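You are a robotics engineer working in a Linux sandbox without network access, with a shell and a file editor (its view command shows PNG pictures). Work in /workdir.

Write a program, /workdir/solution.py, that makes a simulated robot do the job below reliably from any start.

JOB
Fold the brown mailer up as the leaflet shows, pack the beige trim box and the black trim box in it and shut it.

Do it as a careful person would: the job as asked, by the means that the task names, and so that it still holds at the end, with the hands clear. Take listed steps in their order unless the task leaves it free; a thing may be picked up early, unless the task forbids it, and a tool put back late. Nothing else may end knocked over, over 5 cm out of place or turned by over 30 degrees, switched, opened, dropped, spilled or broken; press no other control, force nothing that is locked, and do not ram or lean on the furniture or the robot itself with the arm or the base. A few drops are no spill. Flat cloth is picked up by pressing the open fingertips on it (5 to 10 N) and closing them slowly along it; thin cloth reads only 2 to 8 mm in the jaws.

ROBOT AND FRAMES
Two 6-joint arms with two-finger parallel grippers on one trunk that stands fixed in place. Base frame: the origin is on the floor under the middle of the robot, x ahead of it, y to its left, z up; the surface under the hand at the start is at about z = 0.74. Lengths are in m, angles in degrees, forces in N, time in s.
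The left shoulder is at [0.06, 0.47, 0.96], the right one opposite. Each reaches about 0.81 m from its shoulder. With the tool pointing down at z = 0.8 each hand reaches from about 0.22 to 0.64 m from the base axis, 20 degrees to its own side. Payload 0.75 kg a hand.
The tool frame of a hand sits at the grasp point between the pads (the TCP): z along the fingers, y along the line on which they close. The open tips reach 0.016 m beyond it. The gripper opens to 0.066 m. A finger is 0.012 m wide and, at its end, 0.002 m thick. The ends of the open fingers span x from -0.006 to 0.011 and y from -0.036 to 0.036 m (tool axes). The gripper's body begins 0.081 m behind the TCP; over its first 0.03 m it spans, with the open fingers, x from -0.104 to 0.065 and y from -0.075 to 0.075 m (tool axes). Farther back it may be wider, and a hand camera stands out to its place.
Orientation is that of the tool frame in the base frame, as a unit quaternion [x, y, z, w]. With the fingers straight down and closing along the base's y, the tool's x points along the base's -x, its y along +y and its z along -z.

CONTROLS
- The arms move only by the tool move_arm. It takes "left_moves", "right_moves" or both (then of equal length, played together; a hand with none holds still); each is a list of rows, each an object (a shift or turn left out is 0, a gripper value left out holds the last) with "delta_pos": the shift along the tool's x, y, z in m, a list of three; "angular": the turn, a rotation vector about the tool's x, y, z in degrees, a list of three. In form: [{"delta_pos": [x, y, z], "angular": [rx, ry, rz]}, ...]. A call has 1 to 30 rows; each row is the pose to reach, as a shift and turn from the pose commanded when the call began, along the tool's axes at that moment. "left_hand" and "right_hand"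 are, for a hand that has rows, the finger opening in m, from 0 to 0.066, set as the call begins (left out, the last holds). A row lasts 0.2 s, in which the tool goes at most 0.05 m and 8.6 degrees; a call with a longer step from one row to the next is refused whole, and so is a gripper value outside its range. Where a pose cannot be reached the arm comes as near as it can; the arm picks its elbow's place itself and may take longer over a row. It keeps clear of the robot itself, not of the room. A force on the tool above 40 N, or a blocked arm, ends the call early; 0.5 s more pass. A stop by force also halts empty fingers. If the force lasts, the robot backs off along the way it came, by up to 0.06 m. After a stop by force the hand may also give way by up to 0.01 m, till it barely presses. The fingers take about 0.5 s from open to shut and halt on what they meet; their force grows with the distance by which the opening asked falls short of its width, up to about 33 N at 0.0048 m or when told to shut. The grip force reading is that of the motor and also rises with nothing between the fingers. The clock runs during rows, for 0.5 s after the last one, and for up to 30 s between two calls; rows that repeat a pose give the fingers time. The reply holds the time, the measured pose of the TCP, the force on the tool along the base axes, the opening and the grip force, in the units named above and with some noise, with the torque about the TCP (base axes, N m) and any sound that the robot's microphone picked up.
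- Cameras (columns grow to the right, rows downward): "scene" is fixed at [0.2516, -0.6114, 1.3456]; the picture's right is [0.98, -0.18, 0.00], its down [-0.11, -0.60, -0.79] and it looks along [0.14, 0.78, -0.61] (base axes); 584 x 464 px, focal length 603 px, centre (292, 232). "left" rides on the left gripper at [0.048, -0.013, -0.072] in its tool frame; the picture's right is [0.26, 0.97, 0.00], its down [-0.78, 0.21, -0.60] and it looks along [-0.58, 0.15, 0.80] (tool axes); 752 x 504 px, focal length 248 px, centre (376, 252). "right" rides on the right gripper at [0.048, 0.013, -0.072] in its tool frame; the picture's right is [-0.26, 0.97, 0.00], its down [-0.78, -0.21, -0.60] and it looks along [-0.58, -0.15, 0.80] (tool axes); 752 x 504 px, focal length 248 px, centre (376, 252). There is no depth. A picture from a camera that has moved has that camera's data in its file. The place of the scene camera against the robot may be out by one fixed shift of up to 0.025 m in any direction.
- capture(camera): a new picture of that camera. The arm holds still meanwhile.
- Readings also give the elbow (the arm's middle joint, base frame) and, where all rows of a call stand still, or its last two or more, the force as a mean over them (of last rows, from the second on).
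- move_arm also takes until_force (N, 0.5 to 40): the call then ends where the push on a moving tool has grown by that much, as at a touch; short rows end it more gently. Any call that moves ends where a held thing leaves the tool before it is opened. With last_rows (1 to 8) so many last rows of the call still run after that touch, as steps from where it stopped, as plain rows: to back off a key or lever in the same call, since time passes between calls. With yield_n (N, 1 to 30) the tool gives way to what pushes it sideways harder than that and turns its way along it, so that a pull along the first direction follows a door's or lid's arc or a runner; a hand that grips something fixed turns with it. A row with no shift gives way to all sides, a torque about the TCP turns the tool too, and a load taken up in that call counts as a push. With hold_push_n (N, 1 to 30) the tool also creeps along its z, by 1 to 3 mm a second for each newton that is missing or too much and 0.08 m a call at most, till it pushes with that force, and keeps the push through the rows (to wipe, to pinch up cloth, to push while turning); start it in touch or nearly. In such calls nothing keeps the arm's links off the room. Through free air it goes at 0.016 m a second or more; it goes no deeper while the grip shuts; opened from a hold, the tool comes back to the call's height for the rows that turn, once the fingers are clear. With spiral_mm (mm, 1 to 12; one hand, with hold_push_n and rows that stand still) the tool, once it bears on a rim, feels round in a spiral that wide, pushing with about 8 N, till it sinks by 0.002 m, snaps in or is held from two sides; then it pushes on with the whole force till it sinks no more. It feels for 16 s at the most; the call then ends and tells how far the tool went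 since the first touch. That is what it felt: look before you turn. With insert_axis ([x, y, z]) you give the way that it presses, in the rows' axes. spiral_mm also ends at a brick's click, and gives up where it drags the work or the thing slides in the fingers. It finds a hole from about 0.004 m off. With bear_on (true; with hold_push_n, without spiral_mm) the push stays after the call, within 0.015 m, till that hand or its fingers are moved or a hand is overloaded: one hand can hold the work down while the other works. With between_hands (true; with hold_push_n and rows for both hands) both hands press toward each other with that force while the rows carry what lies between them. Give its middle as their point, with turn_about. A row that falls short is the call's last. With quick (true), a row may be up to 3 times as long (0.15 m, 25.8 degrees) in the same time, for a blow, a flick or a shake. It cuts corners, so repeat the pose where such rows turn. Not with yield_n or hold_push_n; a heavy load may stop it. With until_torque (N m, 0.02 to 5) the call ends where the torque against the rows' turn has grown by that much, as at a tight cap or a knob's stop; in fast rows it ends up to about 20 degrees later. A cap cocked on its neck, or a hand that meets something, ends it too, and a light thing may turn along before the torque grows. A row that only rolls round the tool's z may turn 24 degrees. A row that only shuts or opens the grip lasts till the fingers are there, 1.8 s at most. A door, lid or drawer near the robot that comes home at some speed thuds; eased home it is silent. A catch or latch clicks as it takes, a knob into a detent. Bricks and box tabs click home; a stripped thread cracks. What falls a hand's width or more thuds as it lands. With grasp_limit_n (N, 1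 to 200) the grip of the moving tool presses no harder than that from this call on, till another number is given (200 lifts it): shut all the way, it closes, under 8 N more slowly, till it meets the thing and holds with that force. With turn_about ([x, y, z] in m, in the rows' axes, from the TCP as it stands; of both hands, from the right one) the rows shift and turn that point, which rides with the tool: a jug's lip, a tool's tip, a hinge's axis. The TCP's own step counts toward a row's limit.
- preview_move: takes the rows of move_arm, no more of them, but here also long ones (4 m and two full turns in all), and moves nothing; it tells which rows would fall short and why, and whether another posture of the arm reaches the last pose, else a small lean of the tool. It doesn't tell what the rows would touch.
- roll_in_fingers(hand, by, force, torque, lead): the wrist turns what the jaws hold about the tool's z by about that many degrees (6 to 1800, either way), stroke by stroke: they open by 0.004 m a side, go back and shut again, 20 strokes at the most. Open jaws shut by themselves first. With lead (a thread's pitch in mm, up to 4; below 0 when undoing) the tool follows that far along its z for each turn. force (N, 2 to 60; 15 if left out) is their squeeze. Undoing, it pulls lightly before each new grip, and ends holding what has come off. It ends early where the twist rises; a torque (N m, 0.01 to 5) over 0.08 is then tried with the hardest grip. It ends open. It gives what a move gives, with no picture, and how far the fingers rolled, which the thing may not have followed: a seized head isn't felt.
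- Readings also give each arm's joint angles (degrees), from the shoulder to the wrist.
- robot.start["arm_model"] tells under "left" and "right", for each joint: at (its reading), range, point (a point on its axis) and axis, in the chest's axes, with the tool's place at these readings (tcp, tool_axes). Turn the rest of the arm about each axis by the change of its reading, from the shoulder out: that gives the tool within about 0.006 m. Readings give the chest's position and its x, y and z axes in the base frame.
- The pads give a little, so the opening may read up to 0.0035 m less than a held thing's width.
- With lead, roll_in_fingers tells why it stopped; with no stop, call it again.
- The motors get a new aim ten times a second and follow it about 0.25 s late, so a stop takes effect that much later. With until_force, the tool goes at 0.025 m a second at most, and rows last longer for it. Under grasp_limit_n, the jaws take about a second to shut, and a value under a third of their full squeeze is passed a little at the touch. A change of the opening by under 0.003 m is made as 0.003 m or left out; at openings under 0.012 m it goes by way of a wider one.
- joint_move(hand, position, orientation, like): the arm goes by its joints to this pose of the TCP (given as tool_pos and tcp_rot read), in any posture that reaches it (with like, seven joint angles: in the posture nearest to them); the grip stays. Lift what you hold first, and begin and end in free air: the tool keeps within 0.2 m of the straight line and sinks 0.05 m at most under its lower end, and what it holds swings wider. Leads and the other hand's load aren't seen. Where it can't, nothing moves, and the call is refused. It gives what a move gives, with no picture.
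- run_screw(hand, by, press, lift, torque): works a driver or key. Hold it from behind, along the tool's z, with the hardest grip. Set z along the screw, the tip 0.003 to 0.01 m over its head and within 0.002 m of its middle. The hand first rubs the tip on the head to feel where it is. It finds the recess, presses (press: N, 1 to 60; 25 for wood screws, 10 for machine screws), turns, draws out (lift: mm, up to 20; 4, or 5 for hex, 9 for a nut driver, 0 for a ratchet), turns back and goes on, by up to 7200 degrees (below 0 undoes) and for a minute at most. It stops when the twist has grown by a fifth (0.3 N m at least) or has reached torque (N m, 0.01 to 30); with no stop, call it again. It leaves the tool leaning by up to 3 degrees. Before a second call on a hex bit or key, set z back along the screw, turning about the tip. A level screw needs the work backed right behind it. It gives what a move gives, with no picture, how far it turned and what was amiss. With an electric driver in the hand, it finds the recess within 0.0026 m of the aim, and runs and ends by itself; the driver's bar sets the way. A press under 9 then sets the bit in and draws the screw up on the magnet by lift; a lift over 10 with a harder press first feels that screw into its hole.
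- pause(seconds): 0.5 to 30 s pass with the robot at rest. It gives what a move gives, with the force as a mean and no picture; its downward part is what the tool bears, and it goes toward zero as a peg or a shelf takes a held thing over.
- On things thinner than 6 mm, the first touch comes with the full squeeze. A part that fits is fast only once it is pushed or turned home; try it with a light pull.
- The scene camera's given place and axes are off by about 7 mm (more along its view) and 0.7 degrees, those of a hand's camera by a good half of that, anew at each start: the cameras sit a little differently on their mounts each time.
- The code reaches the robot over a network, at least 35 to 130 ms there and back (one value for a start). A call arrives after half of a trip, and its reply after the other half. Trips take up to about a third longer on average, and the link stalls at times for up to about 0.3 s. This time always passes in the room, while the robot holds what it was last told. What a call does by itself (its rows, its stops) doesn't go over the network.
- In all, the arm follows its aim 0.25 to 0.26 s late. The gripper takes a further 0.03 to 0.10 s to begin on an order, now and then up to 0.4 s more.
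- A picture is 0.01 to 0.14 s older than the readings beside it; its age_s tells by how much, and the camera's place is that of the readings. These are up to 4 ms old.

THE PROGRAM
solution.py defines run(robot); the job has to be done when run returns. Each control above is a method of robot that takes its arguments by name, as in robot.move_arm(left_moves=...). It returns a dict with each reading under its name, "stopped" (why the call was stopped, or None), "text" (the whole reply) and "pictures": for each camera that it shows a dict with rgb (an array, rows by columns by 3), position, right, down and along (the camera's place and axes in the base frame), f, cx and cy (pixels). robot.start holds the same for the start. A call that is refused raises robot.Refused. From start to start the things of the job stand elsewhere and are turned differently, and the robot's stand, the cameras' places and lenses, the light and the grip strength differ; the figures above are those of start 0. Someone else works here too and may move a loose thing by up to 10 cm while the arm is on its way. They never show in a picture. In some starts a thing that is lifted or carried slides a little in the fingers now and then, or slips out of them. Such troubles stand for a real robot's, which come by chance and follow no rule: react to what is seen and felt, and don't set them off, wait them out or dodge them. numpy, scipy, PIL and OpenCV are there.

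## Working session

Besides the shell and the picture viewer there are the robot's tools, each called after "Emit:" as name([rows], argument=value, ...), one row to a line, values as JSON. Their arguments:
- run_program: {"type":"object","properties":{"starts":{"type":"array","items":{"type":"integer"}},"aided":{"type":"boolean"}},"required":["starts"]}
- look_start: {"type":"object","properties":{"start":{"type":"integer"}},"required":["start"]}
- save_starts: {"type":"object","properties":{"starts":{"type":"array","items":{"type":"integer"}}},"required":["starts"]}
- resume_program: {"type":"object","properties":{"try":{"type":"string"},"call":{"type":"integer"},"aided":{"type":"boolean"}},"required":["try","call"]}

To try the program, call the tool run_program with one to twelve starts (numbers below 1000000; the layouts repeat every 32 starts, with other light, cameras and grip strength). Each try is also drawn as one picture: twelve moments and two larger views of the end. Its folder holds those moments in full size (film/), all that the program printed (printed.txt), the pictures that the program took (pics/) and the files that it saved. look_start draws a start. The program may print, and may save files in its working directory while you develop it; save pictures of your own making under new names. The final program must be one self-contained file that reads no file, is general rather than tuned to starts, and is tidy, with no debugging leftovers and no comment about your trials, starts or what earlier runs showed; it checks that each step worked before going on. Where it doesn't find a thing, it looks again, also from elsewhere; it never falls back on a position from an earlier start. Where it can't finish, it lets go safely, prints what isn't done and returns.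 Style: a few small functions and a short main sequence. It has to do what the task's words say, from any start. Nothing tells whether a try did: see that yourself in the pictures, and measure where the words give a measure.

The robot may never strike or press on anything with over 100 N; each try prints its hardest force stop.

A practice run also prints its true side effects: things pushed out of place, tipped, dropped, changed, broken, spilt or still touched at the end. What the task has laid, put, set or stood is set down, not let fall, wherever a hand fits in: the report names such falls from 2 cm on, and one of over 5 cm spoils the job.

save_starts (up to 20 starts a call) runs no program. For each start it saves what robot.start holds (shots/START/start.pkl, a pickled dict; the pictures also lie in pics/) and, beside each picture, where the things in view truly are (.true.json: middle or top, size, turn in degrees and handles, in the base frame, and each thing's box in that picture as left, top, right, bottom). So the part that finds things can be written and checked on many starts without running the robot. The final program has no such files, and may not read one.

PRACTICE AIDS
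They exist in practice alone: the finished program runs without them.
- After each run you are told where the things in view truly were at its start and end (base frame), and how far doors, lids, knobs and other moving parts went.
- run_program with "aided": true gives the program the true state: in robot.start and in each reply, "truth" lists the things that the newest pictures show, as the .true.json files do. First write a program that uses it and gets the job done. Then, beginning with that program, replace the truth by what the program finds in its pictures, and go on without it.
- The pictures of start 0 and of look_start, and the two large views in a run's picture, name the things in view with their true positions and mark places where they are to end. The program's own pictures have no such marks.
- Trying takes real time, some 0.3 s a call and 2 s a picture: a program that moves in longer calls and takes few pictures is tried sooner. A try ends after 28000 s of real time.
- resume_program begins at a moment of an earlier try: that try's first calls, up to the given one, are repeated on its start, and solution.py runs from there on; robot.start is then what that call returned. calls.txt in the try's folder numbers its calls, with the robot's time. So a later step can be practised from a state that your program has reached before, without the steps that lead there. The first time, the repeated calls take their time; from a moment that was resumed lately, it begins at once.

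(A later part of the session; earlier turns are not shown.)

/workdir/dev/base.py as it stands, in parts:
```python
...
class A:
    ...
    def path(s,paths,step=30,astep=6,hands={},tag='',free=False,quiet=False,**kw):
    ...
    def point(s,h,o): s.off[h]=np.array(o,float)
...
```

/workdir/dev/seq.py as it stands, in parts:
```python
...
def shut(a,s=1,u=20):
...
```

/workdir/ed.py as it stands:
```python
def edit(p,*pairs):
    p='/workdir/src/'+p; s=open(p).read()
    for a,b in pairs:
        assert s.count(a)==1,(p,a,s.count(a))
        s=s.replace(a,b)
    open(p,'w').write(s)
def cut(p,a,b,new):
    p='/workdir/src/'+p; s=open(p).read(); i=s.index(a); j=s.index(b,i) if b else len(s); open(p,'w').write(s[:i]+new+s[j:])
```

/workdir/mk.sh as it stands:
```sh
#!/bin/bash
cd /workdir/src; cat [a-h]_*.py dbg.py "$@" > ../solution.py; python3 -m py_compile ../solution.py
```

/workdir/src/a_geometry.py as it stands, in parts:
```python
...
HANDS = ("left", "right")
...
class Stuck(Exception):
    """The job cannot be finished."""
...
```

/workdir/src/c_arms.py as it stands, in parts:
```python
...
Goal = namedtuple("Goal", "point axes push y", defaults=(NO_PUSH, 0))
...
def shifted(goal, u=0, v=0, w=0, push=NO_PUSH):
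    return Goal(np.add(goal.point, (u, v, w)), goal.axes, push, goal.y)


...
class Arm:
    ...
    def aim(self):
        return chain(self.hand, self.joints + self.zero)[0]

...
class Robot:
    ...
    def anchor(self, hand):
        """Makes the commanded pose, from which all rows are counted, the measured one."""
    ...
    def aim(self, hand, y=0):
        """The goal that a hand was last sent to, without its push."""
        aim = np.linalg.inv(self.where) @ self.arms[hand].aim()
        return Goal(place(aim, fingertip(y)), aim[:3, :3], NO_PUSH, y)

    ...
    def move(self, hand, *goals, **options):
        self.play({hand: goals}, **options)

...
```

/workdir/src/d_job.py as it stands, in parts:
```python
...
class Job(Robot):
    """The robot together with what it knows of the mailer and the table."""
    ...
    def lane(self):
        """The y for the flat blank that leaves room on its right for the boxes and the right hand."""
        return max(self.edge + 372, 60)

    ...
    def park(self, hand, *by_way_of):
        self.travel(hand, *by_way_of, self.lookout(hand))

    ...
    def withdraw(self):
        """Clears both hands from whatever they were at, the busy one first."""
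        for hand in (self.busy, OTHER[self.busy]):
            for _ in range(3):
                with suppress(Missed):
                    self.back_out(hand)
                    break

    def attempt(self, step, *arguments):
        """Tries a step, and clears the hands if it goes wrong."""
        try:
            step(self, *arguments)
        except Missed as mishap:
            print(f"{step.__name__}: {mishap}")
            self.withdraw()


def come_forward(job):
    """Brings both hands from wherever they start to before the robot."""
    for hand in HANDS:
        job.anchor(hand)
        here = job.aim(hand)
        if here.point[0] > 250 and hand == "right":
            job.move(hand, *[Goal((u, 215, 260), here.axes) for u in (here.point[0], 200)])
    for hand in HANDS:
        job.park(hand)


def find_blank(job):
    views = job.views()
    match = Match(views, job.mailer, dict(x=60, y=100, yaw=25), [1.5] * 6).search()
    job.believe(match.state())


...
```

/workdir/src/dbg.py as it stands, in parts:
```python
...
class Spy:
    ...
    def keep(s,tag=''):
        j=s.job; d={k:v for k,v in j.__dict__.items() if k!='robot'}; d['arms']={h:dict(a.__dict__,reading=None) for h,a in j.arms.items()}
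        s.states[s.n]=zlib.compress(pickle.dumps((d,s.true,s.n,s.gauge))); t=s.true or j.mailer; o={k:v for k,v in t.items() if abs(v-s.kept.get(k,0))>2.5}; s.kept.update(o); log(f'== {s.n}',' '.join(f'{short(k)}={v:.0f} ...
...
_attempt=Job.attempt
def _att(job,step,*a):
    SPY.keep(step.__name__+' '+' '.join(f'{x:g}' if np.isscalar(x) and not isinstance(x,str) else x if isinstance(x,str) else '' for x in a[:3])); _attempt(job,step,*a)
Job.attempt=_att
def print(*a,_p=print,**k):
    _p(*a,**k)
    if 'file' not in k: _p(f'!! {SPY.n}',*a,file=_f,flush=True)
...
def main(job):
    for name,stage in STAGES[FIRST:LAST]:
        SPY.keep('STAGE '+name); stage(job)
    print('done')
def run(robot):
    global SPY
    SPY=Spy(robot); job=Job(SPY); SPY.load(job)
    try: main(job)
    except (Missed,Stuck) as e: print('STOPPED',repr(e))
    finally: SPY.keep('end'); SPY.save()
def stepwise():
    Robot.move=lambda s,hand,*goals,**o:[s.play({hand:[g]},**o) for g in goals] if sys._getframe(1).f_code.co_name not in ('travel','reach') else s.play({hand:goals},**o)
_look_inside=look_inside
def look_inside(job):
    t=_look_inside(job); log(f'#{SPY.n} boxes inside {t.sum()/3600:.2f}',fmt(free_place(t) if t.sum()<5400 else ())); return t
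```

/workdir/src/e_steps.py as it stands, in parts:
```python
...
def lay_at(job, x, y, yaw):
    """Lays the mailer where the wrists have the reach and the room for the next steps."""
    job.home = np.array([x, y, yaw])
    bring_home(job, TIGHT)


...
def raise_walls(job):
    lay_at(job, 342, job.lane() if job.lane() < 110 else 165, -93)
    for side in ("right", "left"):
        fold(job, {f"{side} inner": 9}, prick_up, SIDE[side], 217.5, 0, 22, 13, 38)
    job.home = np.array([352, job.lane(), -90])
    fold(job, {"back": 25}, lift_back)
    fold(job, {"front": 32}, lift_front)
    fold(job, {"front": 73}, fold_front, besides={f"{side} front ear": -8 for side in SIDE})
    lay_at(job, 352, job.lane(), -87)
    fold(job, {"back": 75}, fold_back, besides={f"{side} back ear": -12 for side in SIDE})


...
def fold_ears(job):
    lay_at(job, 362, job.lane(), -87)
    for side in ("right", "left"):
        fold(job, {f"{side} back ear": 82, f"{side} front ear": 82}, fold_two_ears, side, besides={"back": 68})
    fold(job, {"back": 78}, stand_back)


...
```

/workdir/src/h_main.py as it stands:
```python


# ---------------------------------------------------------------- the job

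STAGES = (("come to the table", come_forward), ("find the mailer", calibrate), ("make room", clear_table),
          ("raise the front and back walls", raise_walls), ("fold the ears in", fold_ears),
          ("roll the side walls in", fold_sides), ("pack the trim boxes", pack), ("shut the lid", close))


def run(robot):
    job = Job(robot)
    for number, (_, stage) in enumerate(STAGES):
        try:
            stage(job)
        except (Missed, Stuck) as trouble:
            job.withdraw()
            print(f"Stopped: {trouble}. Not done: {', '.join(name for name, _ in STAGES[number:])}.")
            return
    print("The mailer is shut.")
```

```bash
cd /workdir; cat src/b_sight.py
```

```text
# ---------------------------------------------------------------- seeing

CREASES = list(PANELS)[1:]
POSE = ["x", "y", "yaw"]
STATE = POSE + CREASES
CAMERA_SLACK = [1.5] * 3 + [0.3] * 3
TABLE_HUE = (-0.16, 0, -0.17)  # the logarithms of its red, green and blue over its green


def carriers(name):
    """The creases that move a panel."""
    return [] if name == "base" else [name] + carriers(PANELS[name].parent)


MOVED_BY = np.vstack([[[c in carriers(name) for c in CREASES]] * len(RIMS[name][0]) for name in PANELS])
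CUT = np.concatenate([panel_at(points + np.cross(ways, (0, 0, 1.5))) < 0 for points, ways in RIMS.values()])


def camera_of(picture):
    axes = np.column_stack([picture["right"], picture["down"], picture["along"]])
    return frame(np.array(picture["position"]) * 1000, Rotation.from_matrix(axes).as_matrix())


class View:
    """A picture sorted into card, clear ground and pixels that tell nothing.

    casts holds the colour casts of this camera's pictures so far, and this one's is added.
    """

    def __init__(self, picture, camera, casts):
        self.unhidden = None  # the pixels that the hand's own fingers leave free
        self.camera, self.focal = camera, picture["f"]
        self.middle = np.array([picture["cx"], picture["cy"]]) - 0.5
        colours = cv2.GaussianBlur(picture["rgb"].astype(np.float32), (0, 0), 0.7) + 4
        self.shade = np.log(colours[..., 1])
        self.dark = self.shade < np.percentile(self.shade, 75) - 0.6
        casts += self.cast(colours)
        red, green, blue = cv2.split(np.float32(colours / np.exp(np.median(casts or [0], axis=0))))
        self.warmth, self.tint = red - green, np.log(red / green)
        self.card = (self.tint > 0.07) & (blue < 0.85 * green) & (green > 25)
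        self.table = (self.tint < -0.04) & (blue < 0.97 * green) & (green > 30)
        self.clear = self.table | (~self.card & (green > 125))
        self.vote = halved(self.card.astype(np.float32) - self.clear)

    def cast(self, colours):
        """How far the table's hue is off its usual green, if enough of it shows."""
        x, y = self.ground()
        lit = colours[~self.dark & (abs(x - 400) < 170) & (abs(y - 110) < 310)]
        if len(lit) < 5000:
            return []
        hues = np.log(lit / lit[:, 1:2])
        return [np.median(hues[hues[:, 0] < np.percentile(hues[:, 0], 10) + 0.12], axis=0) - TABLE_HUE]

    def project(self, points, camera):
        local = (points - camera[:3, 3]) @ camera[:3, :3]
        return local[..., :2] * self.focal / np.maximum(local[..., 2:], 15) + self.middle

    def ground(self):
        """The x and the y at which each pixel's ray meets the table's plane."""
        pixels = np.dstack(np.indices(self.shade.shape)[::-1])
        rays = np.dstack([(pixels - self.middle) / self.focal, np.ones(self.shade.shape)]) @ self.camera[:3, :3].T
        reach = (TABLE - self.camera[2, 3]) / np.minimum(rays[..., 2], -1e-3)
        return [self.camera[i, 3] + rays[..., i] * reach for i in (0, 1)]

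    def cover(self, faces, camera, scale=1.0):
        """The mask of the pixels that these flat faces cover."""
        mask = np.zeros((int(self.card.shape[0] * scale), int(self.card.shape[1] * scale)), np.uint8)
        corners = (((self.project(np.vstack(faces), camera) + 0.5) * scale - 0.5) * 8).astype(np.int32)
        for polygon in np.split(corners, np.cumsum([len(face) for face in faces[:-1]])):
            cv2.fillPoly(mask, [polygon], 1, shift=3)
        return mask

    def overlap(self, faces, camera, vote):
        mask = self.cover(faces, camera, 0.5)
        return cv2.mean(vote, mask)[0] * cv2.countNonZero(mask)


def halved(image):
    return cv2.resize(image.astype(np.float32), None, fx=0.5, fy=0.5, interpolation=cv2.INTER_AREA)


def sample(image, pixels, order=1):
    return map_coordinates(image, [pixels[..., 1], pixels[..., 0]], order=order, mode="constant")


def panel_frames(state):
    base = on_table(*state[:3])
    return {name: base @ where for name, where in folded(dict(zip(CREASES, state[3:]))).items()}


def card_faces(frames):
    return [face for name in PANELS for face in place(frames[name], FACES[name])]


def in_sight(points, frames, eye):
    """Which of these points no panel hides from an eye."""
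    places = np.array(list(frames.values()))
    local = (np.vstack([eye, points]) - places[:, None, :3, 3]) @ places[:, :3, :3] - (0, 0, CARD / 2)
    start, ends = local[:, :1], local[:, 1:]
    share = start[..., 2:] / (start[..., 2:] - ends[..., 2:] + 1e-9)
    hits = panel_at(start + (ends - start) * share) == np.arange(len(places))[:, None]
    return ~np.any(hits & (share[..., 0] > 0) & (share[..., 0] < 0.995), axis=0)


class Match:
    """Fits the mailer's place and creases, and each camera's small error, to some views.

    The unknowns are the entries of STATE followed by a twist for each camera.
    """

    def __init__(self, views, guess, spread, slack):
        self.views = views
        self.guess = np.concatenate([[guess[name] for name in STATE], np.zeros(6 * len(views))])
        self.spread = np.concatenate([[spread.get(name, 0.01) for name in STATE], np.tile(slack, len(views))])
        self.best = self.guess.copy()
        self.share, self.count, self.weight = 0.0, 0, None

    def camera(self, i, values):
        return self.views[i].camera @ nudge(values[len(STATE) + 6 * i:][:6])

    def state(self):
        return dict(zip(STATE, self.best))

    def cost(self, values):
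        """How badly the mailer's silhouette fits the card in the views."""
        faces = [place(where, FACES[name].mean(0)) for name, where in panel_frames(values).items()]
        overlap = sum(view.overlap(faces, self.camera(i, values), view.vote) for i, view in enumerate(self.views))
        return 8 * np.sum(((values - self.guess) / self.spread) ** 2) - overlap

    def full_cost(self, values):
        """The same, with the cut edges that are seen against other card."""
        frames, total = panel_frames(values), self.cost(values)
        for i, view in enumerate(self.views):
            camera = self.camera(i, values)
            points, pixels, normals, _ = self.rim(view, camera, frames)
            inner = CUT & np.all([sample(view.card, pixels + d * normals, 0) for d in (-4, 4)], axis=0)
            inner[inner] = in_sight(points[inner], frames, camera[:3, 3])
            shade = sample(view.shade, pixels[inner, None] + np.arange(-2, 3)[:, None] * normals[inner, None])
            total -= 5 * np.sum(np.minimum(abs(shade[:, 2:] - shade[:, :-2]).max(axis=1) / 0.15, 1) - 0.45)
        return total

    def try_steps(self, i, steps, cost):
        self.best = min(self.best + np.outer(steps, np.eye(len(self.best))[i]), key=cost)

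    def scan(self):
        """Tries each unsure unknown over its range, in ever finer steps."""
        for scale in (0.4, 0.2, 0.1):
            for i in np.flatnonzero(self.spread > 1.6):
                self.try_steps(i, np.arange(-6, 7) * scale * self.spread[i], self.cost)
        return self

    def sweep(self, ranges):
        """Tries some creases at each of these angles."""
        for name, angles in ranges.items():
            i = STATE.index(name)
            self.spread[i] = 25
            self.try_steps(i, np.append(angles - self.best[i], 0), self.full_cost)
        return self

    def search(self):
        """Searches all the unsure unknowns together."""
        free = np.flatnonzero(self.spread > 1.6)

        def full(some):
            values = self.guess.copy()
            values[free] += some * self.spread[free]
            return values

        found = differential_evolution(lambda some: self.cost(full(some)), [(-2.5, 2.5)] * len(free),
                                       maxiter=35, popsize=12, tol=0.002, polish=False, seed=0)
        self.best = full(found.x)
        return self

    @staticmethod
    def rim(view, camera, frames):
        """The points round all panels: place, pixel, outward normal, and the way to the face that is seen outermost."""
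        points = np.vstack([place(frames[name], RIMS[name][0]) for name in PANELS])
        ways = np.vstack([RIMS[name][1] @ frames[name][:3, :3].T for name in PANELS])
        ups = np.repeat([frames[name][:3, 2] for name in PANELS], [len(RIMS[name][0]) for name in PANELS], axis=0)
        pixels = view.project(points, camera)
        along = unit(view.project(points + ways, camera) - pixels)
        normals = np.column_stack([along[:, 1], -along[:, 0]])

        def outwards(directions):
            return np.sign(np.sum((view.project(points + directions, camera) - pixels) * normals, axis=1))[:, None]

        normals = normals * outwards(np.cross(ways, ups))
        return points, pixels, normals, ups * outwards(ups)

    def outline(self, i, frames):
        """The points of the silhouette in view i: place, pixel, outward normal and the creases that move them."""
        view, camera = self.views[i], self.camera(i, self.best)
        points, _, normals, ups = self.rim(view, camera, frames)
        points = points + ups * CARD / 2
        pixels, mask = view.project(points, camera), view.cover(card_faces(frames), camera)
        free = np.all([sample(1 - mask, pixels + d * normals, 0) for d in (2, 4)], axis=0)
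        free &= (points - camera[:3, 3]) @ camera[:3, 2] > 40
        return points[free], pixels[free], normals[free], MOVED_BY[free]

    def edges(self, view, pixels, normals, reach):
        """How far along each normal the card ends, whether it was found and whether it could be told."""
        steps = np.arange(-reach - 3, reach + 3.1, 0.5)
        lines = pixels[:, None] + steps[:, None] * normals[:, None]
        warmth = sample(view.warmth, lines)
        card, clear = sample(view.card, lines, 0), sample(view.clear, lines, 0)
        fall = warmth[:, 4:-8] - warmth[:, 8:-4]
        score = fall * card[:, :-12] * clear[:, 12:] * np.exp(-0.5 * (steps[6:-6] / reach) ** 2)
        rows, k = np.arange(len(pixels)), np.clip(score.argmax(axis=1), 1, score.shape[1] - 2)
        before, peak, after = fall[rows, k - 1], fall[rows, k], fall[rows, k + 1]
        fine = np.clip(0.5 * (before - after) / np.minimum(before - 2 * peak + after, -1e-6), -1, 1)
        known = card | clear
        return steps[6:-6][k] + fine / 2, score.max(axis=1) > 4, known[:, 0] & known[:, -1]

    def slopes(self, i, frames, points, normals, moved):
        """By how many pixels each outline point moves outwards for a unit of each unknown."""
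        camera = self.camera(i, self.best)
        local = (points - camera[:3, 3]) @ camera[:3, :3]
        pull = np.column_stack([normals, -np.sum(normals * local[:, :2], axis=1) / local[:, 2]])
        pull = (pull * self.views[i].focal / local[:, 2:]) @ camera[:3, :3].T

        def moment(origin):
            return np.radians(np.cross(points - origin, pull))

        result = np.zeros((len(points), len(self.best)))
        result[:, :2], result[:, 2] = pull[:, :2], moment(frames["base"][:3, 3])[:, 2]
        for j, name in enumerate(CREASES):
            (u, v), crease = PANELS[name].outward, PANELS[name].crease
            axis = frames[name][:3, :3] @ (v, -u, 0)
            result[:, 3 + j] = moved[:, j] * (moment(place(frames[name], (u * crease, v * crease, CARD / 2))) @ axis)
        first = len(STATE) + 6 * i
        result[:, first:first + 6] = -np.hstack([pull @ camera[:3, :3], moment(camera[:3, 3]) @ camera[:3, :3]])
        return result

    def refine(self, reaches=(20, 12, 12, 7, 7, 4, 4, 3, 3)):
        """Draws the outline onto the card's edges; share is then the part of it that lies on one."""
        for reach in reaches:
            frames, weight = panel_frames(self.best), np.diag(self.spread ** -2.0)
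            drift, hits, told = weight @ (self.guess - self.best), 0, 0
            for i, view in enumerate(self.views):
                points, pixels, normals, moved = self.outline(i, frames)
                if not len(points):
                    continue
                gaps, found, known = self.edges(view, pixels, normals, reach)
                slopes, scale = self.slopes(i, frames, points, normals, moved), max(0.6, reach / 4)
                trust = found / (4 * (scale ** 2 + gaps ** 2))
                weight, drift = weight + slopes.T @ (slopes * trust[:, None]), drift + slopes.T @ (trust * gaps)
                hits, told = hits + np.sum(found & (abs(gaps) < 2)), told + np.sum(found | known)
            self.best = self.best + np.linalg.solve(weight, drift)
            self.share, self.count, self.weight = hits / max(told, 1), hits, weight
        return self


def track(views, guesses):
    """The best fit of the mailer from several guesses. Creases in which they differ are tried over that range."""
    spread, matches = dict(x=15, y=15, yaw=5, **dict.fromkeys(CREASES, 4)), []
    bounds = {name: [guess[name] for guess in guesses] for name in CREASES}
    ranges = {name: np.arange(min(ends) - 12, max(ends) + 13, 3) for name, ends in bounds.items() if np.ptp(ends) > 7}
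    for guess in guesses:
        match = Match(views, guess, spread, CAMERA_SLACK).refine()
        for _ in range(2):
            swept = match.sweep(ranges).state()
            guess = dict(guess, **{name: swept[name] for name in POSE + list(ranges)})
            match = Match(views, guess, spread, CAMERA_SLACK).refine()
        matches.append(match)
    return min(matches, key=lambda match: match.full_cost(match.best))


def locate(views, guesses):
    """Tracks the mailer; if that fits badly, it is sought farther off, and then with any crease bent otherwise."""
    match = track(views, guesses)
    if match.share < 0.8:
        found = [Match(views, guess, dict(x=50, y=50, yaw=16), CAMERA_SLACK).search().state() for guess in guesses]
        match = track(views, found + [match.state()])
    if match.share < 0.7:
        state = match.state()
        match = track(views, [state] + [dict(state, **{name: state[name] + by for name in CREASES}) for by in (-25, 25)])
    return match
```

```bash
cd /workdir; cp -r src src_bak4; cat > /tmp/e.py <<'E'
import sys; sys.path.insert(0,'/workdir')
from ed import *
cut('d_job.py','    def attempt(self, step','def find_blank','''    def attempt(self, step, *arguments):
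        """Tries a step. If it goes wrong, clears the hands and gives False."""
        try:
            step(self, *arguments)
        except Missed as mishap:
            print(f"{step.__name__}: {mishap}")
            self.withdraw()
            return False
        return True


def come_forward(job):
    """Brings both hands before the robot. The right one may start beside or in front of a rack, and leaves that first."""
    for hand in HANDS:
        job.anchor(hand)
    job.park("left")
    here = job.aim("right")
    if here.point[0] > 450:
        job.move("right", *[Goal((u, 215, 260), here.axes) for u in (here.point[0], 200)], step=15)
    elif here.point[0] > 120:
        job.move("right", shifted(here, u=-25), shifted(here, u=-60, v=-50), step=10)
    job.park("right")


''')
cut('h_main.py','def run(robot)',None,'''def run(robot):
    job = Job(robot)
    for number, (_, stage) in enumerate(STAGES):
        try:
            if not any(job.attempt(stage) for _ in range(3)):
                raise Stuck("a hand is held up")
        except Stuck as trouble:
            job.withdraw()
            print(f"Stopped: {trouble}. Not done: {', '.join(name for name, _ in STAGES[number:])}.")
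            return
    print("The mailer is shut.")
''')
edit('dbg.py',("; _attempt(job,step,*a)","; return _attempt(job,step,*a)"),("SPY.keep('STAGE '+name); stage(job)","SPY.keep('STAGE '+name)\n        if not any(_attempt(job,stage) for _ in range(3)): raise Stuck('held up')"))
E
python /tmp/e.py; cat dry2.py; cat dry.py | head -60
```

```text
# table of least q5 / least q3 for each step against the mailer's pose
import sys
s=open('/workdir/dry.py').read(); argv=sys.argv[1:]; sys.argv=sys.argv[:1]
exec(s[:s.index('for a in sys.argv')])
Q=[]
def mv(s,**k):
    for h in HANDS:
        if h+'_moves' in k:
            s.g[h]=max(k.get(h+'_hand',s.g[h]/1000)*1000,(55 if 'prick' in s.who() else 2.6)*(k.get('grasp_limit_n',200)<200)); Q.extend(q for _,q in s.rows[h]); s.rows[h]=[]
    return s.reading()
Fake.move_arm=mv; Job.look=lambda s,*a,**k:None; Job.picture=lambda s,h:None; Arm.learn=lambda s:None
W=dict(front=85,back=86); E={f'{s} {w} ear':95 for s in SIDE for w in ('front','back')}; S={f'{s} {w}':90 for s in SIDE for w in ('outer','top','inner')}
STEPS=dict(prickR=({},prick_up,1,217.5,0,22,13,38),prickL=({},prick_up,-1,217.5,0,22,13,38),prickB=({},prick_up,-1,133.5,81,16,8,38),prickF=({},prick_up,-1,133.5,-81,16,8,38),liftB=({'back':11},lift_back),liftF=({'front':11},lift_front),
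 foldF=({'front':40},fold_front),foldB=({'back':40},fold_back),earsR=(W,fold_two_ears,'right'),earsL=(W,fold_two_ears,'left'),stand=({**W,**E},stand_back),sideR=({**W,**E},fold_side,'right'),sideL=({**W,**E},fold_side,'left'),
 wingR=({**W,**E,**S},fold_wing,'right'),wingL=({**W,**E,**S},fold_wing,'left'),tuck=({**W,**E,**S},fold_tuck),lid=({**W,**E,**S,'tuck':55},shut_lid))
names=argv[0].split(',') if argv[0]!='all' else list(STEPS)
print(' '*14,*[f'{n:>7}' for n in names])
for p in eval(argv[1]):
    row=[]
    for n in names:
        st,f,*a=STEPS[n]; job.believe({**FLAT,**st,**dict(zip(POSE,p))})
        for h in HANDS: job.park(h)
        Q.clear()
        try: f(job,*a); q=np.array(Q); row.append(f'{q[:,4].min():.0f}/{q[:,1].max():.0f}'+'!'*int(abs(q[:,[3,5]]).max()>170 or q[:,4].max()>122))
        except Missed as e: row.append('X')
    print(f'{str(p):14}'.replace(', ',' ').ljust(14),*[f'{r:>7}' for r in row])
# dry.py: runs solution.py's main against a robot that follows perfectly; prints tight clearances
import sys,os
os.chdir('/tmp'); src=open('/workdir/solution.py').read(); exec(src); DRY=True
from scipy.spatial import cKDTree
def log(*a): print(*a)
class Fake:
    class Refused(Exception): pass
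    def __init__(s): s.g={h:66. for h in HANDS}; s.q={'left':np.array([-40,0,100,0,50,0.]),'right':np.array([-40,0,100,0,50,0.])}; s.start=s.reading(); s.start['pictures']={h:dict(right=[1,0,0],down=[0,1,0],along=[0,0,1],position=[0,0,0]) for h in HANDS}; s.true={}; s.n=0
    def reading(s):
        r=dict(text='click' if 'lock' in s.who() else '',stopped=None)
        for h in HANDS:
            q=s.job.arms[h].joints if hasattr(s,'job') else s.q[h]; t=chain(h,q)[0]
            r.update({h+'_tool_pos':t[:3,3]/1000,h+'_tcp_rot':Rotation.from_matrix(t[:3,:3]).as_quat(),h+'_joint angles':np.insert(q,2,0),h+'_opening':s.g[h]/1000,h+'_wrist_force':np.zeros(3)})
        return r
    who=Spy.who
    def move_arm(s,**k):
        b=s.job; s.n+=1
        for h in HANDS:
            if h+'_moves' not in k: continue
            s.g[h]=max(k.get(h+'_hand',s.g[h]/1000)*1000,(55 if 'prick' in s.who() else 2.6)*(k.get('grasp_limit_n',200)<200)); n=len(k[h+'_moves']); rows,s.rows[h]=s.rows[h][:n],s.rows[h][n:]; o=b.arms[OTHER[h]]; who=s.who()
            if not rows: continue
            c=near(h,[t for t,_ in rows],s.g[h],b.mailer,who.startswith('travel'),cKDTree(np.vstack(list(handpts(o.hand,o.aim(),s.g[o.hand]).values()))[::3]),getattr(b,'edge',None),MARGIN)
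            Q=np.array([q for _,q in rows]); lim=Q[:,4].min()<14 or Q[:,4].max()>120 or abs(Q[:,[3,5]]).max()>168 or Q[:,1].min()<-100 or Q[:,2].min()<22
            if h=='right' and b.edge:
                A=np.vstack([np.linspace(*chain(h,q)[1][2:4],12) for _,q in rows]); d=np.hypot(np.maximum(385-A[:,0],0),A[:,1]-b.edge+18).min() if (A[:,0]>385).all() else np.where(A[:,0]>385,A[:,1]-b.edge+18,np.hypot(385-A[:,0],np.maximum(A[:,1]-b.edge+18,0))).min()
                if d-35<MARGIN: c+=f' forearm:{d-35:.0f}'
            if ONLY and not any(o in c for o in ONLY): continue
            if c or lim: print(s.n,who,h[0],fmt(place(np.linalg.inv(b.where)@rows[-1][0],fingertip())),*(['q'+fmt(Q.min(0))+fmt(Q.max(0))] if lim else []),'|',c)
        return s.reading()
    def pause(s,**k): return s.reading()
    def joint_move(s,**k): return s.reading()
    def capture(s,*a,**k): pass
    def keep(s,*a): print('==',*a)
MARGIN=10; ONLY=()
SPY=Fake(); SPY.rows={h:[] for h in HANDS}; job=Job(SPY); SPY.job=job
if 'SAVED' in globals():
    d,t,n,_=pickle.loads(zlib.decompress(SAVED)); arms=d.pop('arms'); job.__dict__.update(d); SPY.true=t; job.believe({**job.mailer,**t})
    for h in HANDS: job.arms[h].joints=arms[h]['joints']+arms[h]['zero']
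for a in job.arms.values(): a.reading=SPY.reading()
for a in sys.argv[1:]: exec(a)
job.believe(job.mailer)
Job.look=lambda s,expected=None,hands=None:s.believe(expected) if expected and 'x' not in expected else None
Job.picture=lambda s,h:None; Arm.learn=lambda s:None
for h in HANDS: job.park(h)
for st in RUN: st(job)
```

```bash
cd /workdir; ./mk.sh x1.py; python dry2.py earsR,earsL,stand "[(x,y,a) for x in (340,362,368,384,390) for y in (60,92,142) for a in (-87,)]"; grep -h "meet the robot" runs/11[0-7]*/out.txt | cut -c1-220; grep -h "fold_two_ears left" runs/11[57]*/out.txt | cut -c1-120; grep -B6 -A3 "meet the robot" runs/117_start62/out.txt | cut -c1-200 | head -40
```

```text
                 earsR   earsL   stand
(340 60 -87)     20/48   20/38   24/46
(340 92 -87)     21/51   22/39   26/45
(340 142 -87)    15/56   24/46   30/46
(362 60 -87)     22/51   22/40   27/49
(362 92 -87)     20/54   24/41   28/48
(362 142 -87)    15/59   26/48   32/48
(368 60 -87)     23/52   23/41   27/50
(368 92 -87)     20/54   24/41   29/49
(368 142 -87)    15/60   26/48   33/48
(384 60 -87)     24/54   24/43   29/53
(384 92 -87)     20/57   26/43   31/52
(384 142 -87)    16/63   28/50   35/50
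(390 60 -87)     24/55   24/44   30/54
(390 92 -87)     21/58   26/43   32/53
(390 142 -87)    16/64   28/51   36/51
#484 reach<fold_ear l (-121 -83 33) e(2 -1 0) F(1 -3 4) left hand out of reach, approached as far as the arm can: row 1 (row 1: the arm would meet the robot's body; short by 0.005 m and 1.0 degrees)  | trunk:-2
#510 reach<fold_ear l (-122 -82 35) e(1 0 3) F(-3 -4 3) left hand out of reach, approached as far as the arm can: row 1 (row 1: the arm would meet the robot's body; short by 0.003 m and 1.0 degrees)  | trunk:-6
#536 reach<fold_ear l (-119 -82 36) e(3 0 4) F(-4 -2 4) left hand out of reach, approached as far as the arm can: row 1 (row 1: the arm would meet the robot's body; short by 0.009 m and 2.0 degrees)  | trunk:-8
#562 reach<fold_ear l (-120 -81 36) e(2 0 4) F(-3 -3 3) left hand out of reach, approached as far as the arm can: row 1 (row 1: the arm would meet the robot's body; short by 0.006 m and 1.0 degrees)  | trunk:-8
#361 reach<fold_ear l (-121 -80 37) e(1 1 4) F(-3 -3 4) left hand out of reach, approached as far as the arm can: row 4 (row 4: the arm would meet the robot's body; short by 0.003 m and 0.0 degrees)  | trunk:-8
#362 reach<fold_ear l (-118 -79 39) e(5 2 6) F(-3 -1 4) left hand out of reach, approached as far as the arm can: row 2 (row 2: the arm would meet the robot's body; short by 0.003 m and 0.0 degrees)  | trunk:-8
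#363 reach<fold_ear l (-119 -79 37) e(4 2 4) F(-3 -3 4) left hand out of reach, approached as far as the arm can: row 2 (row 2: the arm would meet the robot's body; short by 0.003 m and 0.0 degrees)  | trunk:-8
#339 reach<fold_ear l (-120 -83 37) e(3 -1 4) F(-3 -4 4) left hand out of reach, approached as far as the arm can: row 2 (row 2: the arm would meet the robot's body; short by 0.004 m and 0.0 degrees)  | trunk:-8
#341 reach<fold_ear l (-119 -76 39) e(3 5 6) F(-3 -2 2) left hand out of reach, approached as far as the arm can: row 2 (row 2: the arm would meet the robot's body; short by 0.003 m and 0.0 degrees)  | trunk:-3
#342 reach<fold_ear l (-121 -82 39) e(2 -1 6) F(-2 1 3) left hand out of reach, approached as far as the arm can: row 2 (row 2: the arm would meet the robot's body; short by 0.006 m and 0.0 degrees)  | trunk:-8
== 350 x=358 fearR=96 back=71 bearR=96 >> fold_two_ears left
== 398 x=352 y=136 bearR=92 back=68 fearR=96 >> fold_two_ears left
== 425 x=341 back=69 bearR=95 fearR=96 >> fold_two_ears left
== 467 x=352 fearR=96 bearR=92 back=69 >> fold_two_ears left
== 498 x=348 bearL=98 >> fold_two_ears left
== 524 x=344 >> fold_two_ears left
== 550 x=339 >> fold_two_ears left
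== 593 x=354 y=91 >> fold_two_ears left
== 390 bearR=95 back=69 fearR=96 >> fold_two_ears left
== 451 x=354 back=68 bearR=95 fearR=95 >> fold_two_ears left
== 357 x=338 back=70 bearR=94 fearR=95 >> fold_two_ears left
== 391 x=339 back=70 bearR=93 fearR=96 >> fold_two_ears left
== 390 x=352 y=91 fearR=96 bearR=93 back=69 >> fold_two_ears left
== 397 x=342 back=70 bearR=94 fearR=96 >> fold_two_ears left
== 343 x=347 back=70 bearR=92 fearR=96 >> fold_two_ears left
== 341 x=355 back=69 bearR=94 fearR=96 >> fold_two_ears left
== 322 x=337 y=57 back=70 fearR=95 bearR=95 >> fold_two_ears left
== 374 x=351 y=67 back=70 >> fold_two_ears left
.332 reach<fold_ear l (-122 88 12) e(-1 0 0) F(1 2 2) 
#333 fold_ear<fold_two_ears l (-54 41 31) e(1 1 1) F(2 1 5) back=68 bearL=152
#334 fold_ear<fold_two_ears l (-51 49 27) e(0 1 0) F(1 1 3) back=66 bearL=167
#336 fold_ear<fold_two_ears l (-137 34 60) e(0 2 -1) F(3 5 -7) bearL=97
.337 travel<fold_ear l (-141 -26 96) e(0 1 0) 
.338 travel<fold_ear l (-126 -84 64) e(0 0 0) 
#339 reach<fold_ear l (-120 -83 37) e(3 -1 4) F(-3 -4 4) left hand out of reach, approached as far as the arm can: row 2 (row 2: the arm would meet the robot's body; short by 0.004 m and 0.0 degrees) 
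#340 reach<fold_ear l (-117 -73 37) e(6 8 4) F(-2 -3 5)  | trunk:-0
#341 reach<fold_ear l (-119 -76 39) e(3 5 6) F(-3 -2 2) left hand out of reach, approached as far as the arm can: row 2 (row 2: the arm would meet the robot's body; short by 0.003 m and 0.0 degrees)  
#342 reach<fold_ear l (-121 -82 39) e(2 -1 6) F(-2 1 3) left hand out of reach, approached as far as the arm can: row 2 (row 2: the arm would meet the robot's body; short by 0.006 m and 0.0 degrees)  
!! 342 fold_two_ears: the left hand is held up
#343 back_out<withdraw l (-178 -81 120) e(2 1 1) F(4 5 -3) 
#344 back_out<withdraw l (-178 -80 152) e(2 2 2) F(-1 -1 -5) 
```

```bash
cd /workdir; cat > /tmp/e.py <<'E'
import sys; sys.path.insert(0,'/workdir')
from ed import *
edit('e_steps.py',('''    lay_at(job, 362, job.lane(), -87)
    for side in ("right", "left"):
''','''    for side in ("right", "left"):
        lay_at(job, 371, job.lane(), -87)
'''))
E
python /tmp/e.py; ./mk.sh x1.py
```

```text
(no output)
```

Emit:
run_program(starts=[42,217,210,215,69,70,73,76,78,81,83,90], aided=true)

```text
start 42: the program ran to its end; ended at 1616 s after 812 calls; force stops 0; side effects: none; picture: runs/119_start42/film.png
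truly, at the start (base frame, m): brown mailer middle [0.282, 0.125, 0.741], turned -121.0 degrees; trim box middle [0.501, -0.251, 0.75], turned 128.0 degrees; brown mailer inside top [0.286, 0.123, 0.743], turned -121.0 degrees; trim box middle [0.342, -0.176, 0.75], turned 48.0 degrees; medium strap bundle middle [0.59, -0.48, 0.978], turned 2.0 degrees; brown mailer back wall middle [0.356, 0.081, 0.741], turned to -0.0 degrees (shut 90.0, open 0.0); brown mailer left back ear middle [0.41, 0.175, 0.741], turned to 0.0 degrees (shut 90.0, open 0.0); brown mailer left outer wall middle [0.344, 0.228, 0.741], turned to -0.0 degrees (shut 90.0, open 0.0); brown mailer lid middle [0.427, 0.038, 0.741], turned to -0.0 degrees (shut 90.0, open 0.0); brown mailer right back ear middle [0.298, -0.011, 0.741], turned to 0.0 degrees (shut 90.0, open 0.0); brown mailer front wall middle [0.209, 0.169, 0.741], turned to 0.0 degrees (shut 90.0, open 0.0); brown mailer right outer wall middle [0.22, 0.022, 0.741], turned to -0.0 degrees (shut 90.0, open 0.0); brown mailer left wall top middle [0.362, 0.258, 0.741], turned to 0.0 degrees (shut 90.0, open 0.0); brown mailer left lid wing middle [0.479, 0.124, 0.741], turned to 0.0 degrees (shut 90.0, open 0.0); brown mailer left front ear middle [0.266, 0.262, 0.741], turned to -0.0 degrees (shut 90.0, open 0.0); brown mailer right lid wing middle [0.376, -0.048, 0.741], turned to 0.0 degrees (shut 90.0, open 0.0)
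truly, at the end (base frame, m): brown mailer right wall top middle [0.376, -0.044, 0.805], turned to 80.3 degrees (shut 90.0, open 0.0); brown mailer left wall top middle [0.386, 0.126, 0.805], turned to 80.5 degrees (shut 90.0, open 0.0); brown mailer right outer wall middle [0.376, -0.047, 0.773], turned to 89.6 degrees (shut 90.0, open 0.0); brown mailer right inner wall middle [0.376, -0.04, 0.775], turned to 99.0 degrees (shut 90.0, open 0.0); brown mailer left outer wall middle [0.386, 0.129, 0.773], turned to 89.6 degrees (shut 90.0, open 0.0); brown mailer right lid wing middle [0.378, -0.032, 0.779], turned to 99.4 degrees (shut 90.0, open 0.0); brown mailer left inner wall middle [0.386, 0.122, 0.775], turned to 98.7 degrees (shut 90.0, open 0.0); brown mailer left lid wing middle [0.386, 0.114, 0.779], turned to 98.7 degrees (shut 90.0, open 0.0); brown mailer lid middle [0.381, 0.041, 0.802], turned to 91.3 degrees (shut 90.0, open 0.0); brown mailer front wall middle [0.327, 0.044, 0.773], turned to 89.3 degrees (shut 90.0, open 0.0); brown mailer tuck flap middle [0.33, 0.044, 0.772], turned to 88.3 degrees (shut 90.0, open 0.0); leather swatch middle [0.301, 0.54, 0.758], turned -90.0 degrees; leather swatch middle [0.223, 0.54, 0.758], turned -90.0 degrees; leather swatch middle [0.379, 0.54, 0.758], turned -90.0 degrees; swatch rest middle [0.34, 0.54, 0.748], turned -90.0 degrees; leather swatch middle [0.457, 0.54, 0.758], turned -90.0 degrees
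truly, parts that move: brown mailer back wall turns from 90 (shut) to 0 (open) degrees: -0 at the start, -0 to 147 on the way, 91.1 at the end; brown mailer left back ear turns from 90 (shut) to 0 (open) degrees: 0 at the start, -25.8 to 168.8 on the way, 89.5 at the end; brown mailer left outer wall turns from 90 (shut) to 0 (open) degrees: -0 at the start, -0.1 to 90.7 on the way, 89.6 at the end; brown mailer lid turns from 90 (shut) to 0 (open) degrees: -0 at the start, -8.4 to 91.3 on the way, 91.3 at the end; brown mailer right back ear turns from 90 (shut) to 0 (open) degrees: 0 at the start, -25.2 to 162.1 on the way, 89.5 at the end; brown mailer front wall turns from 90 (shut) to 0 (open) degrees: 0 at the start, 0 to 139.2 on the way, 89.3 at the end; brown mailer right outer wall turns from 90 (shut) to 0 (open) degrees: -0 at the start, -0.1 to 90.9 on the way, 89.6 at the end; brown mailer left wall top turns from 90 (shut) to 0 (open) degrees: 0 at the start, -0.1 to 99.1 on the way, 80.5 at the end
pack_box: the box had to be drawn nearer first
pack_box: the box had to be drawn nearer first
done

start 217: the program ran to its end; ended at 1677 s after 807 calls; force stops 0; side effects: none; picture: runs/119_start217/film.png
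truly, at the start (base frame, m): brown mailer middle [0.309, 0.178, 0.741], turned -60.0 degrees; trim box middle [0.505, -0.064, 0.75], turned -11.0 degrees; brown mailer inside top [0.312, 0.18, 0.743], turned -60.0 degrees; trim box middle [0.612, -0.094, 0.75], turned 131.0 degrees; brown mailer left lid wing middle [0.406, 0.349, 0.741], turned to 0.0 degrees (shut 90.0, open 0.0); brown mailer lid middle [0.456, 0.262, 0.741], turned to -0.0 degrees (shut 90.0, open 0.0); brown mailer left back ear middle [0.328, 0.314, 0.741], turned to 0.0 degrees (shut 90.0, open 0.0); brown mailer tuck flap middle [0.525, 0.302, 0.741], turned to -0.0 degrees (shut 90.0, open 0.0); brown mailer back wall middle [0.383, 0.22, 0.741], turned to -0.0 degrees (shut 90.0, open 0.0); medium strap bundle middle [0.64, -0.43, 0.978], turned 2.0 degrees; brown mailer right lid wing middle [0.506, 0.175, 0.741], turned to 0.0 degrees (shut 90.0, open 0.0); brown mailer left outer wall middle [0.249, 0.282, 0.741], turned to -0.0 degrees (shut 90.0, open 0.0); brown mailer left wall top middle [0.232, 0.312, 0.741], turned to 0.0 degrees (shut 90.0, open 0.0); brown mailer right back ear middle [0.436, 0.125, 0.741], turned to 0.0 degrees (shut 90.0, open 0.0); brown mailer left inner wall middle [0.215, 0.342, 0.741], turned to 0.0 degrees (shut 90.0, open 0.0); brown mailer right outer wall middle [0.368, 0.074, 0.741], turned to -0.0 degrees (shut 90.0, open 0.0)
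truly, at the end (base frame, m): brown mailer right wall top middle [0.366, -0.009, 0.804], turned to 95.0 degrees (shut 90.0, open 0.0); brown mailer left wall top middle [0.38, 0.161, 0.805], turned to 80.9 degrees (shut 90.0, open 0.0); brown mailer right outer wall middle [0.366, -0.012, 0.773], turned to 89.6 degrees (shut 90.0, open 0.0); brown mailer right lid wing middle [0.369, 0.003, 0.779], turned to 99.9 degrees (shut 90.0, open 0.0); brown mailer right inner wall middle [0.367, -0.005, 0.773], turned to 85.3 degrees (shut 90.0, open 0.0); brown mailer left outer wall middle [0.38, 0.165, 0.773], turned to 89.6 degrees (shut 90.0, open 0.0); brown mailer left inner wall middle [0.38, 0.158, 0.775], turned to 98.3 degrees (shut 90.0, open 0.0); brown mailer left lid wing middle [0.38, 0.15, 0.779], turned to 98.7 degrees (shut 90.0, open 0.0); brown mailer lid middle [0.374, 0.076, 0.802], turned to 91.5 degrees (shut 90.0, open 0.0); brown mailer front wall middle [0.319, 0.081, 0.773], turned to 89.3 degrees (shut 90.0, open 0.0); brown mailer back wall middle [0.426, 0.072, 0.773], turned to 91.0 degrees (shut 90.0, open 0.0); leather swatch middle [0.273, 0.59, 0.758], turned -90.0 degrees; leather swatch middle [0.351, 0.59, 0.758], turned -90.0 degrees; swatch rest middle [0.39, 0.59, 0.748], turned -90.0 degrees; leather swatch middle [0.429, 0.59, 0.758], turned -90.0 degrees; leather swatch middle [0.507, 0.59, 0.758], turned -90.0 degrees
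truly, parts that move: brown mailer left lid wing turns from 90 (shut) to 0 (open) degrees: 0 at the start, 0 to 171 on the way, 98.7 at the end; brown mailer lid turns from 90 (shut) to 0 (open) degrees: -0 at the start, -9.7 to 91.5 on the way, 91.5 at the end; brown mailer left back ear turns from 90 (shut) to 0 (open) degrees: 0 at the start, -26.3 to 167.2 on the way, 89.5 at the end; brown mailer tuck flap turns from 90 (shut) to 0 (open) degrees: -0 at the start, -1.2 to 115.4 on the way, 88.1 at the end; brown mailer back wall turns from 90 (shut) to 0 (open) degrees: -0 at the start, -0 to 147.2 on the way, 91 at the end; brown mailer right lid wing turns from 90 (shut) to 0 (open) degrees: 0 at the start, 0 to 172 on the way, 99.9 at the end; brown mailer left outer wall turns from 90 (shut) to 0 (open) degrees: -0 at the start, -0.1 to 90.7 on the way, 89.6 at the end; brown mailer left wall top turns from 90 (shut) to 0 (open) degrees: 0 at the start, 0 to 99.1 on the way, 80.9 at the end
set_aside: the box had to be drawn nearer first
done

start 210: the program ran to its end; ended at 1620 s after 756 calls; force stops 0; side effects: none; picture: runs/119_start210/film.png
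truly, at the start (base frame, m): brown mailer middle [0.35, 0.003, 0.741], turned -99.0 degrees; trim box middle [0.355, -0.294, 0.75], turned -82.0 degrees; brown mailer inside top [0.354, 0.003, 0.743], turned -99.0 degrees; trim box middle [0.471, -0.305, 0.75], turned 148.0 degrees; brown mailer front wall middle [0.265, 0.017, 0.741], turned to 0.0 degrees (shut 90.0, open 0.0); brown mailer back wall middle [0.434, -0.01, 0.741], turned to -0.0 degrees (shut 90.0, open 0.0); brown mailer right outer wall middle [0.331, -0.115, 0.741], turned to -0.0 degrees (shut 90.0, open 0.0); brown mailer left outer wall middle [0.368, 0.122, 0.741], turned to -0.0 degrees (shut 90.0, open 0.0); brown mailer right front ear middle [0.25, -0.091, 0.741], turned to -0.0 degrees (shut 90.0, open 0.0); brown mailer right back ear middle [0.416, -0.117, 0.741], turned to 0.0 degrees (shut 90.0, open 0.0); brown mailer left front ear middle [0.283, 0.124, 0.741], turned to -0.0 degrees (shut 90.0, open 0.0); brown mailer left back ear middle [0.449, 0.098, 0.741], turned to 0.0 degrees (shut 90.0, open 0.0); brown mailer right wall top middle [0.326, -0.15, 0.741], turned to 0.0 degrees (shut 90.0, open 0.0); brown mailer left wall top middle [0.373, 0.156, 0.741], turned to 0.0 degrees (shut 90.0, open 0.0); brown mailer lid middle [0.517, -0.023, 0.741], turned to -0.0 degrees (shut 90.0, open 0.0); brown mailer right inner wall middle [0.32, -0.183, 0.741], turned to 0.0 degrees (shut 90.0, open 0.0)
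truly, at the end (base frame, m): brown mailer right wall top middle [0.375, -0.045, 0.805], turned to 81.2 degrees (shut 90.0, open 0.0); brown mailer left wall top middle [0.38, 0.125, 0.805], turned to 80.5 degrees (shut 90.0, open 0.0); brown mailer right outer wall middle [0.375, -0.049, 0.773], turned to 89.6 degrees (shut 90.0, open 0.0); brown mailer right inner wall middle [0.375, -0.042, 0.775], turned to 98.1 degrees (shut 90.0, open 0.0); brown mailer right lid wing middle [0.377, -0.034, 0.779], turned to 98.2 degrees (shut 90.0, open 0.0); brown mailer left outer wall middle [0.38, 0.128, 0.773], turned to 89.6 degrees (shut 90.0, open 0.0); brown mailer left inner wall middle [0.38, 0.121, 0.775], turned to 98.8 degrees (shut 90.0, open 0.0); brown mailer left lid wing middle [0.381, 0.113, 0.779], turned to 99.2 degrees (shut 90.0, open 0.0); brown mailer lid middle [0.378, 0.04, 0.802], turned to 91.3 degrees (shut 90.0, open 0.0); leather swatch middle [0.323, 0.44, 0.758], turned -90.0 degrees; brown mailer front wall middle [0.323, 0.041, 0.773], turned to 89.3 degrees (shut 90.0, open 0.0); leather swatch middle [0.401, 0.44, 0.758], turned -90.0 degrees; brown mailer back wall middle [0.431, 0.038, 0.773], turned to 91.1 degrees (shut 90.0, open 0.0); swatch rest middle [0.44, 0.44, 0.748], turned -90.0 degrees; leather swatch middle [0.479, 0.44, 0.758], turned -90.0 degrees; leather swatch middle [0.557, 0.44, 0.758], turned -90.0 degrees
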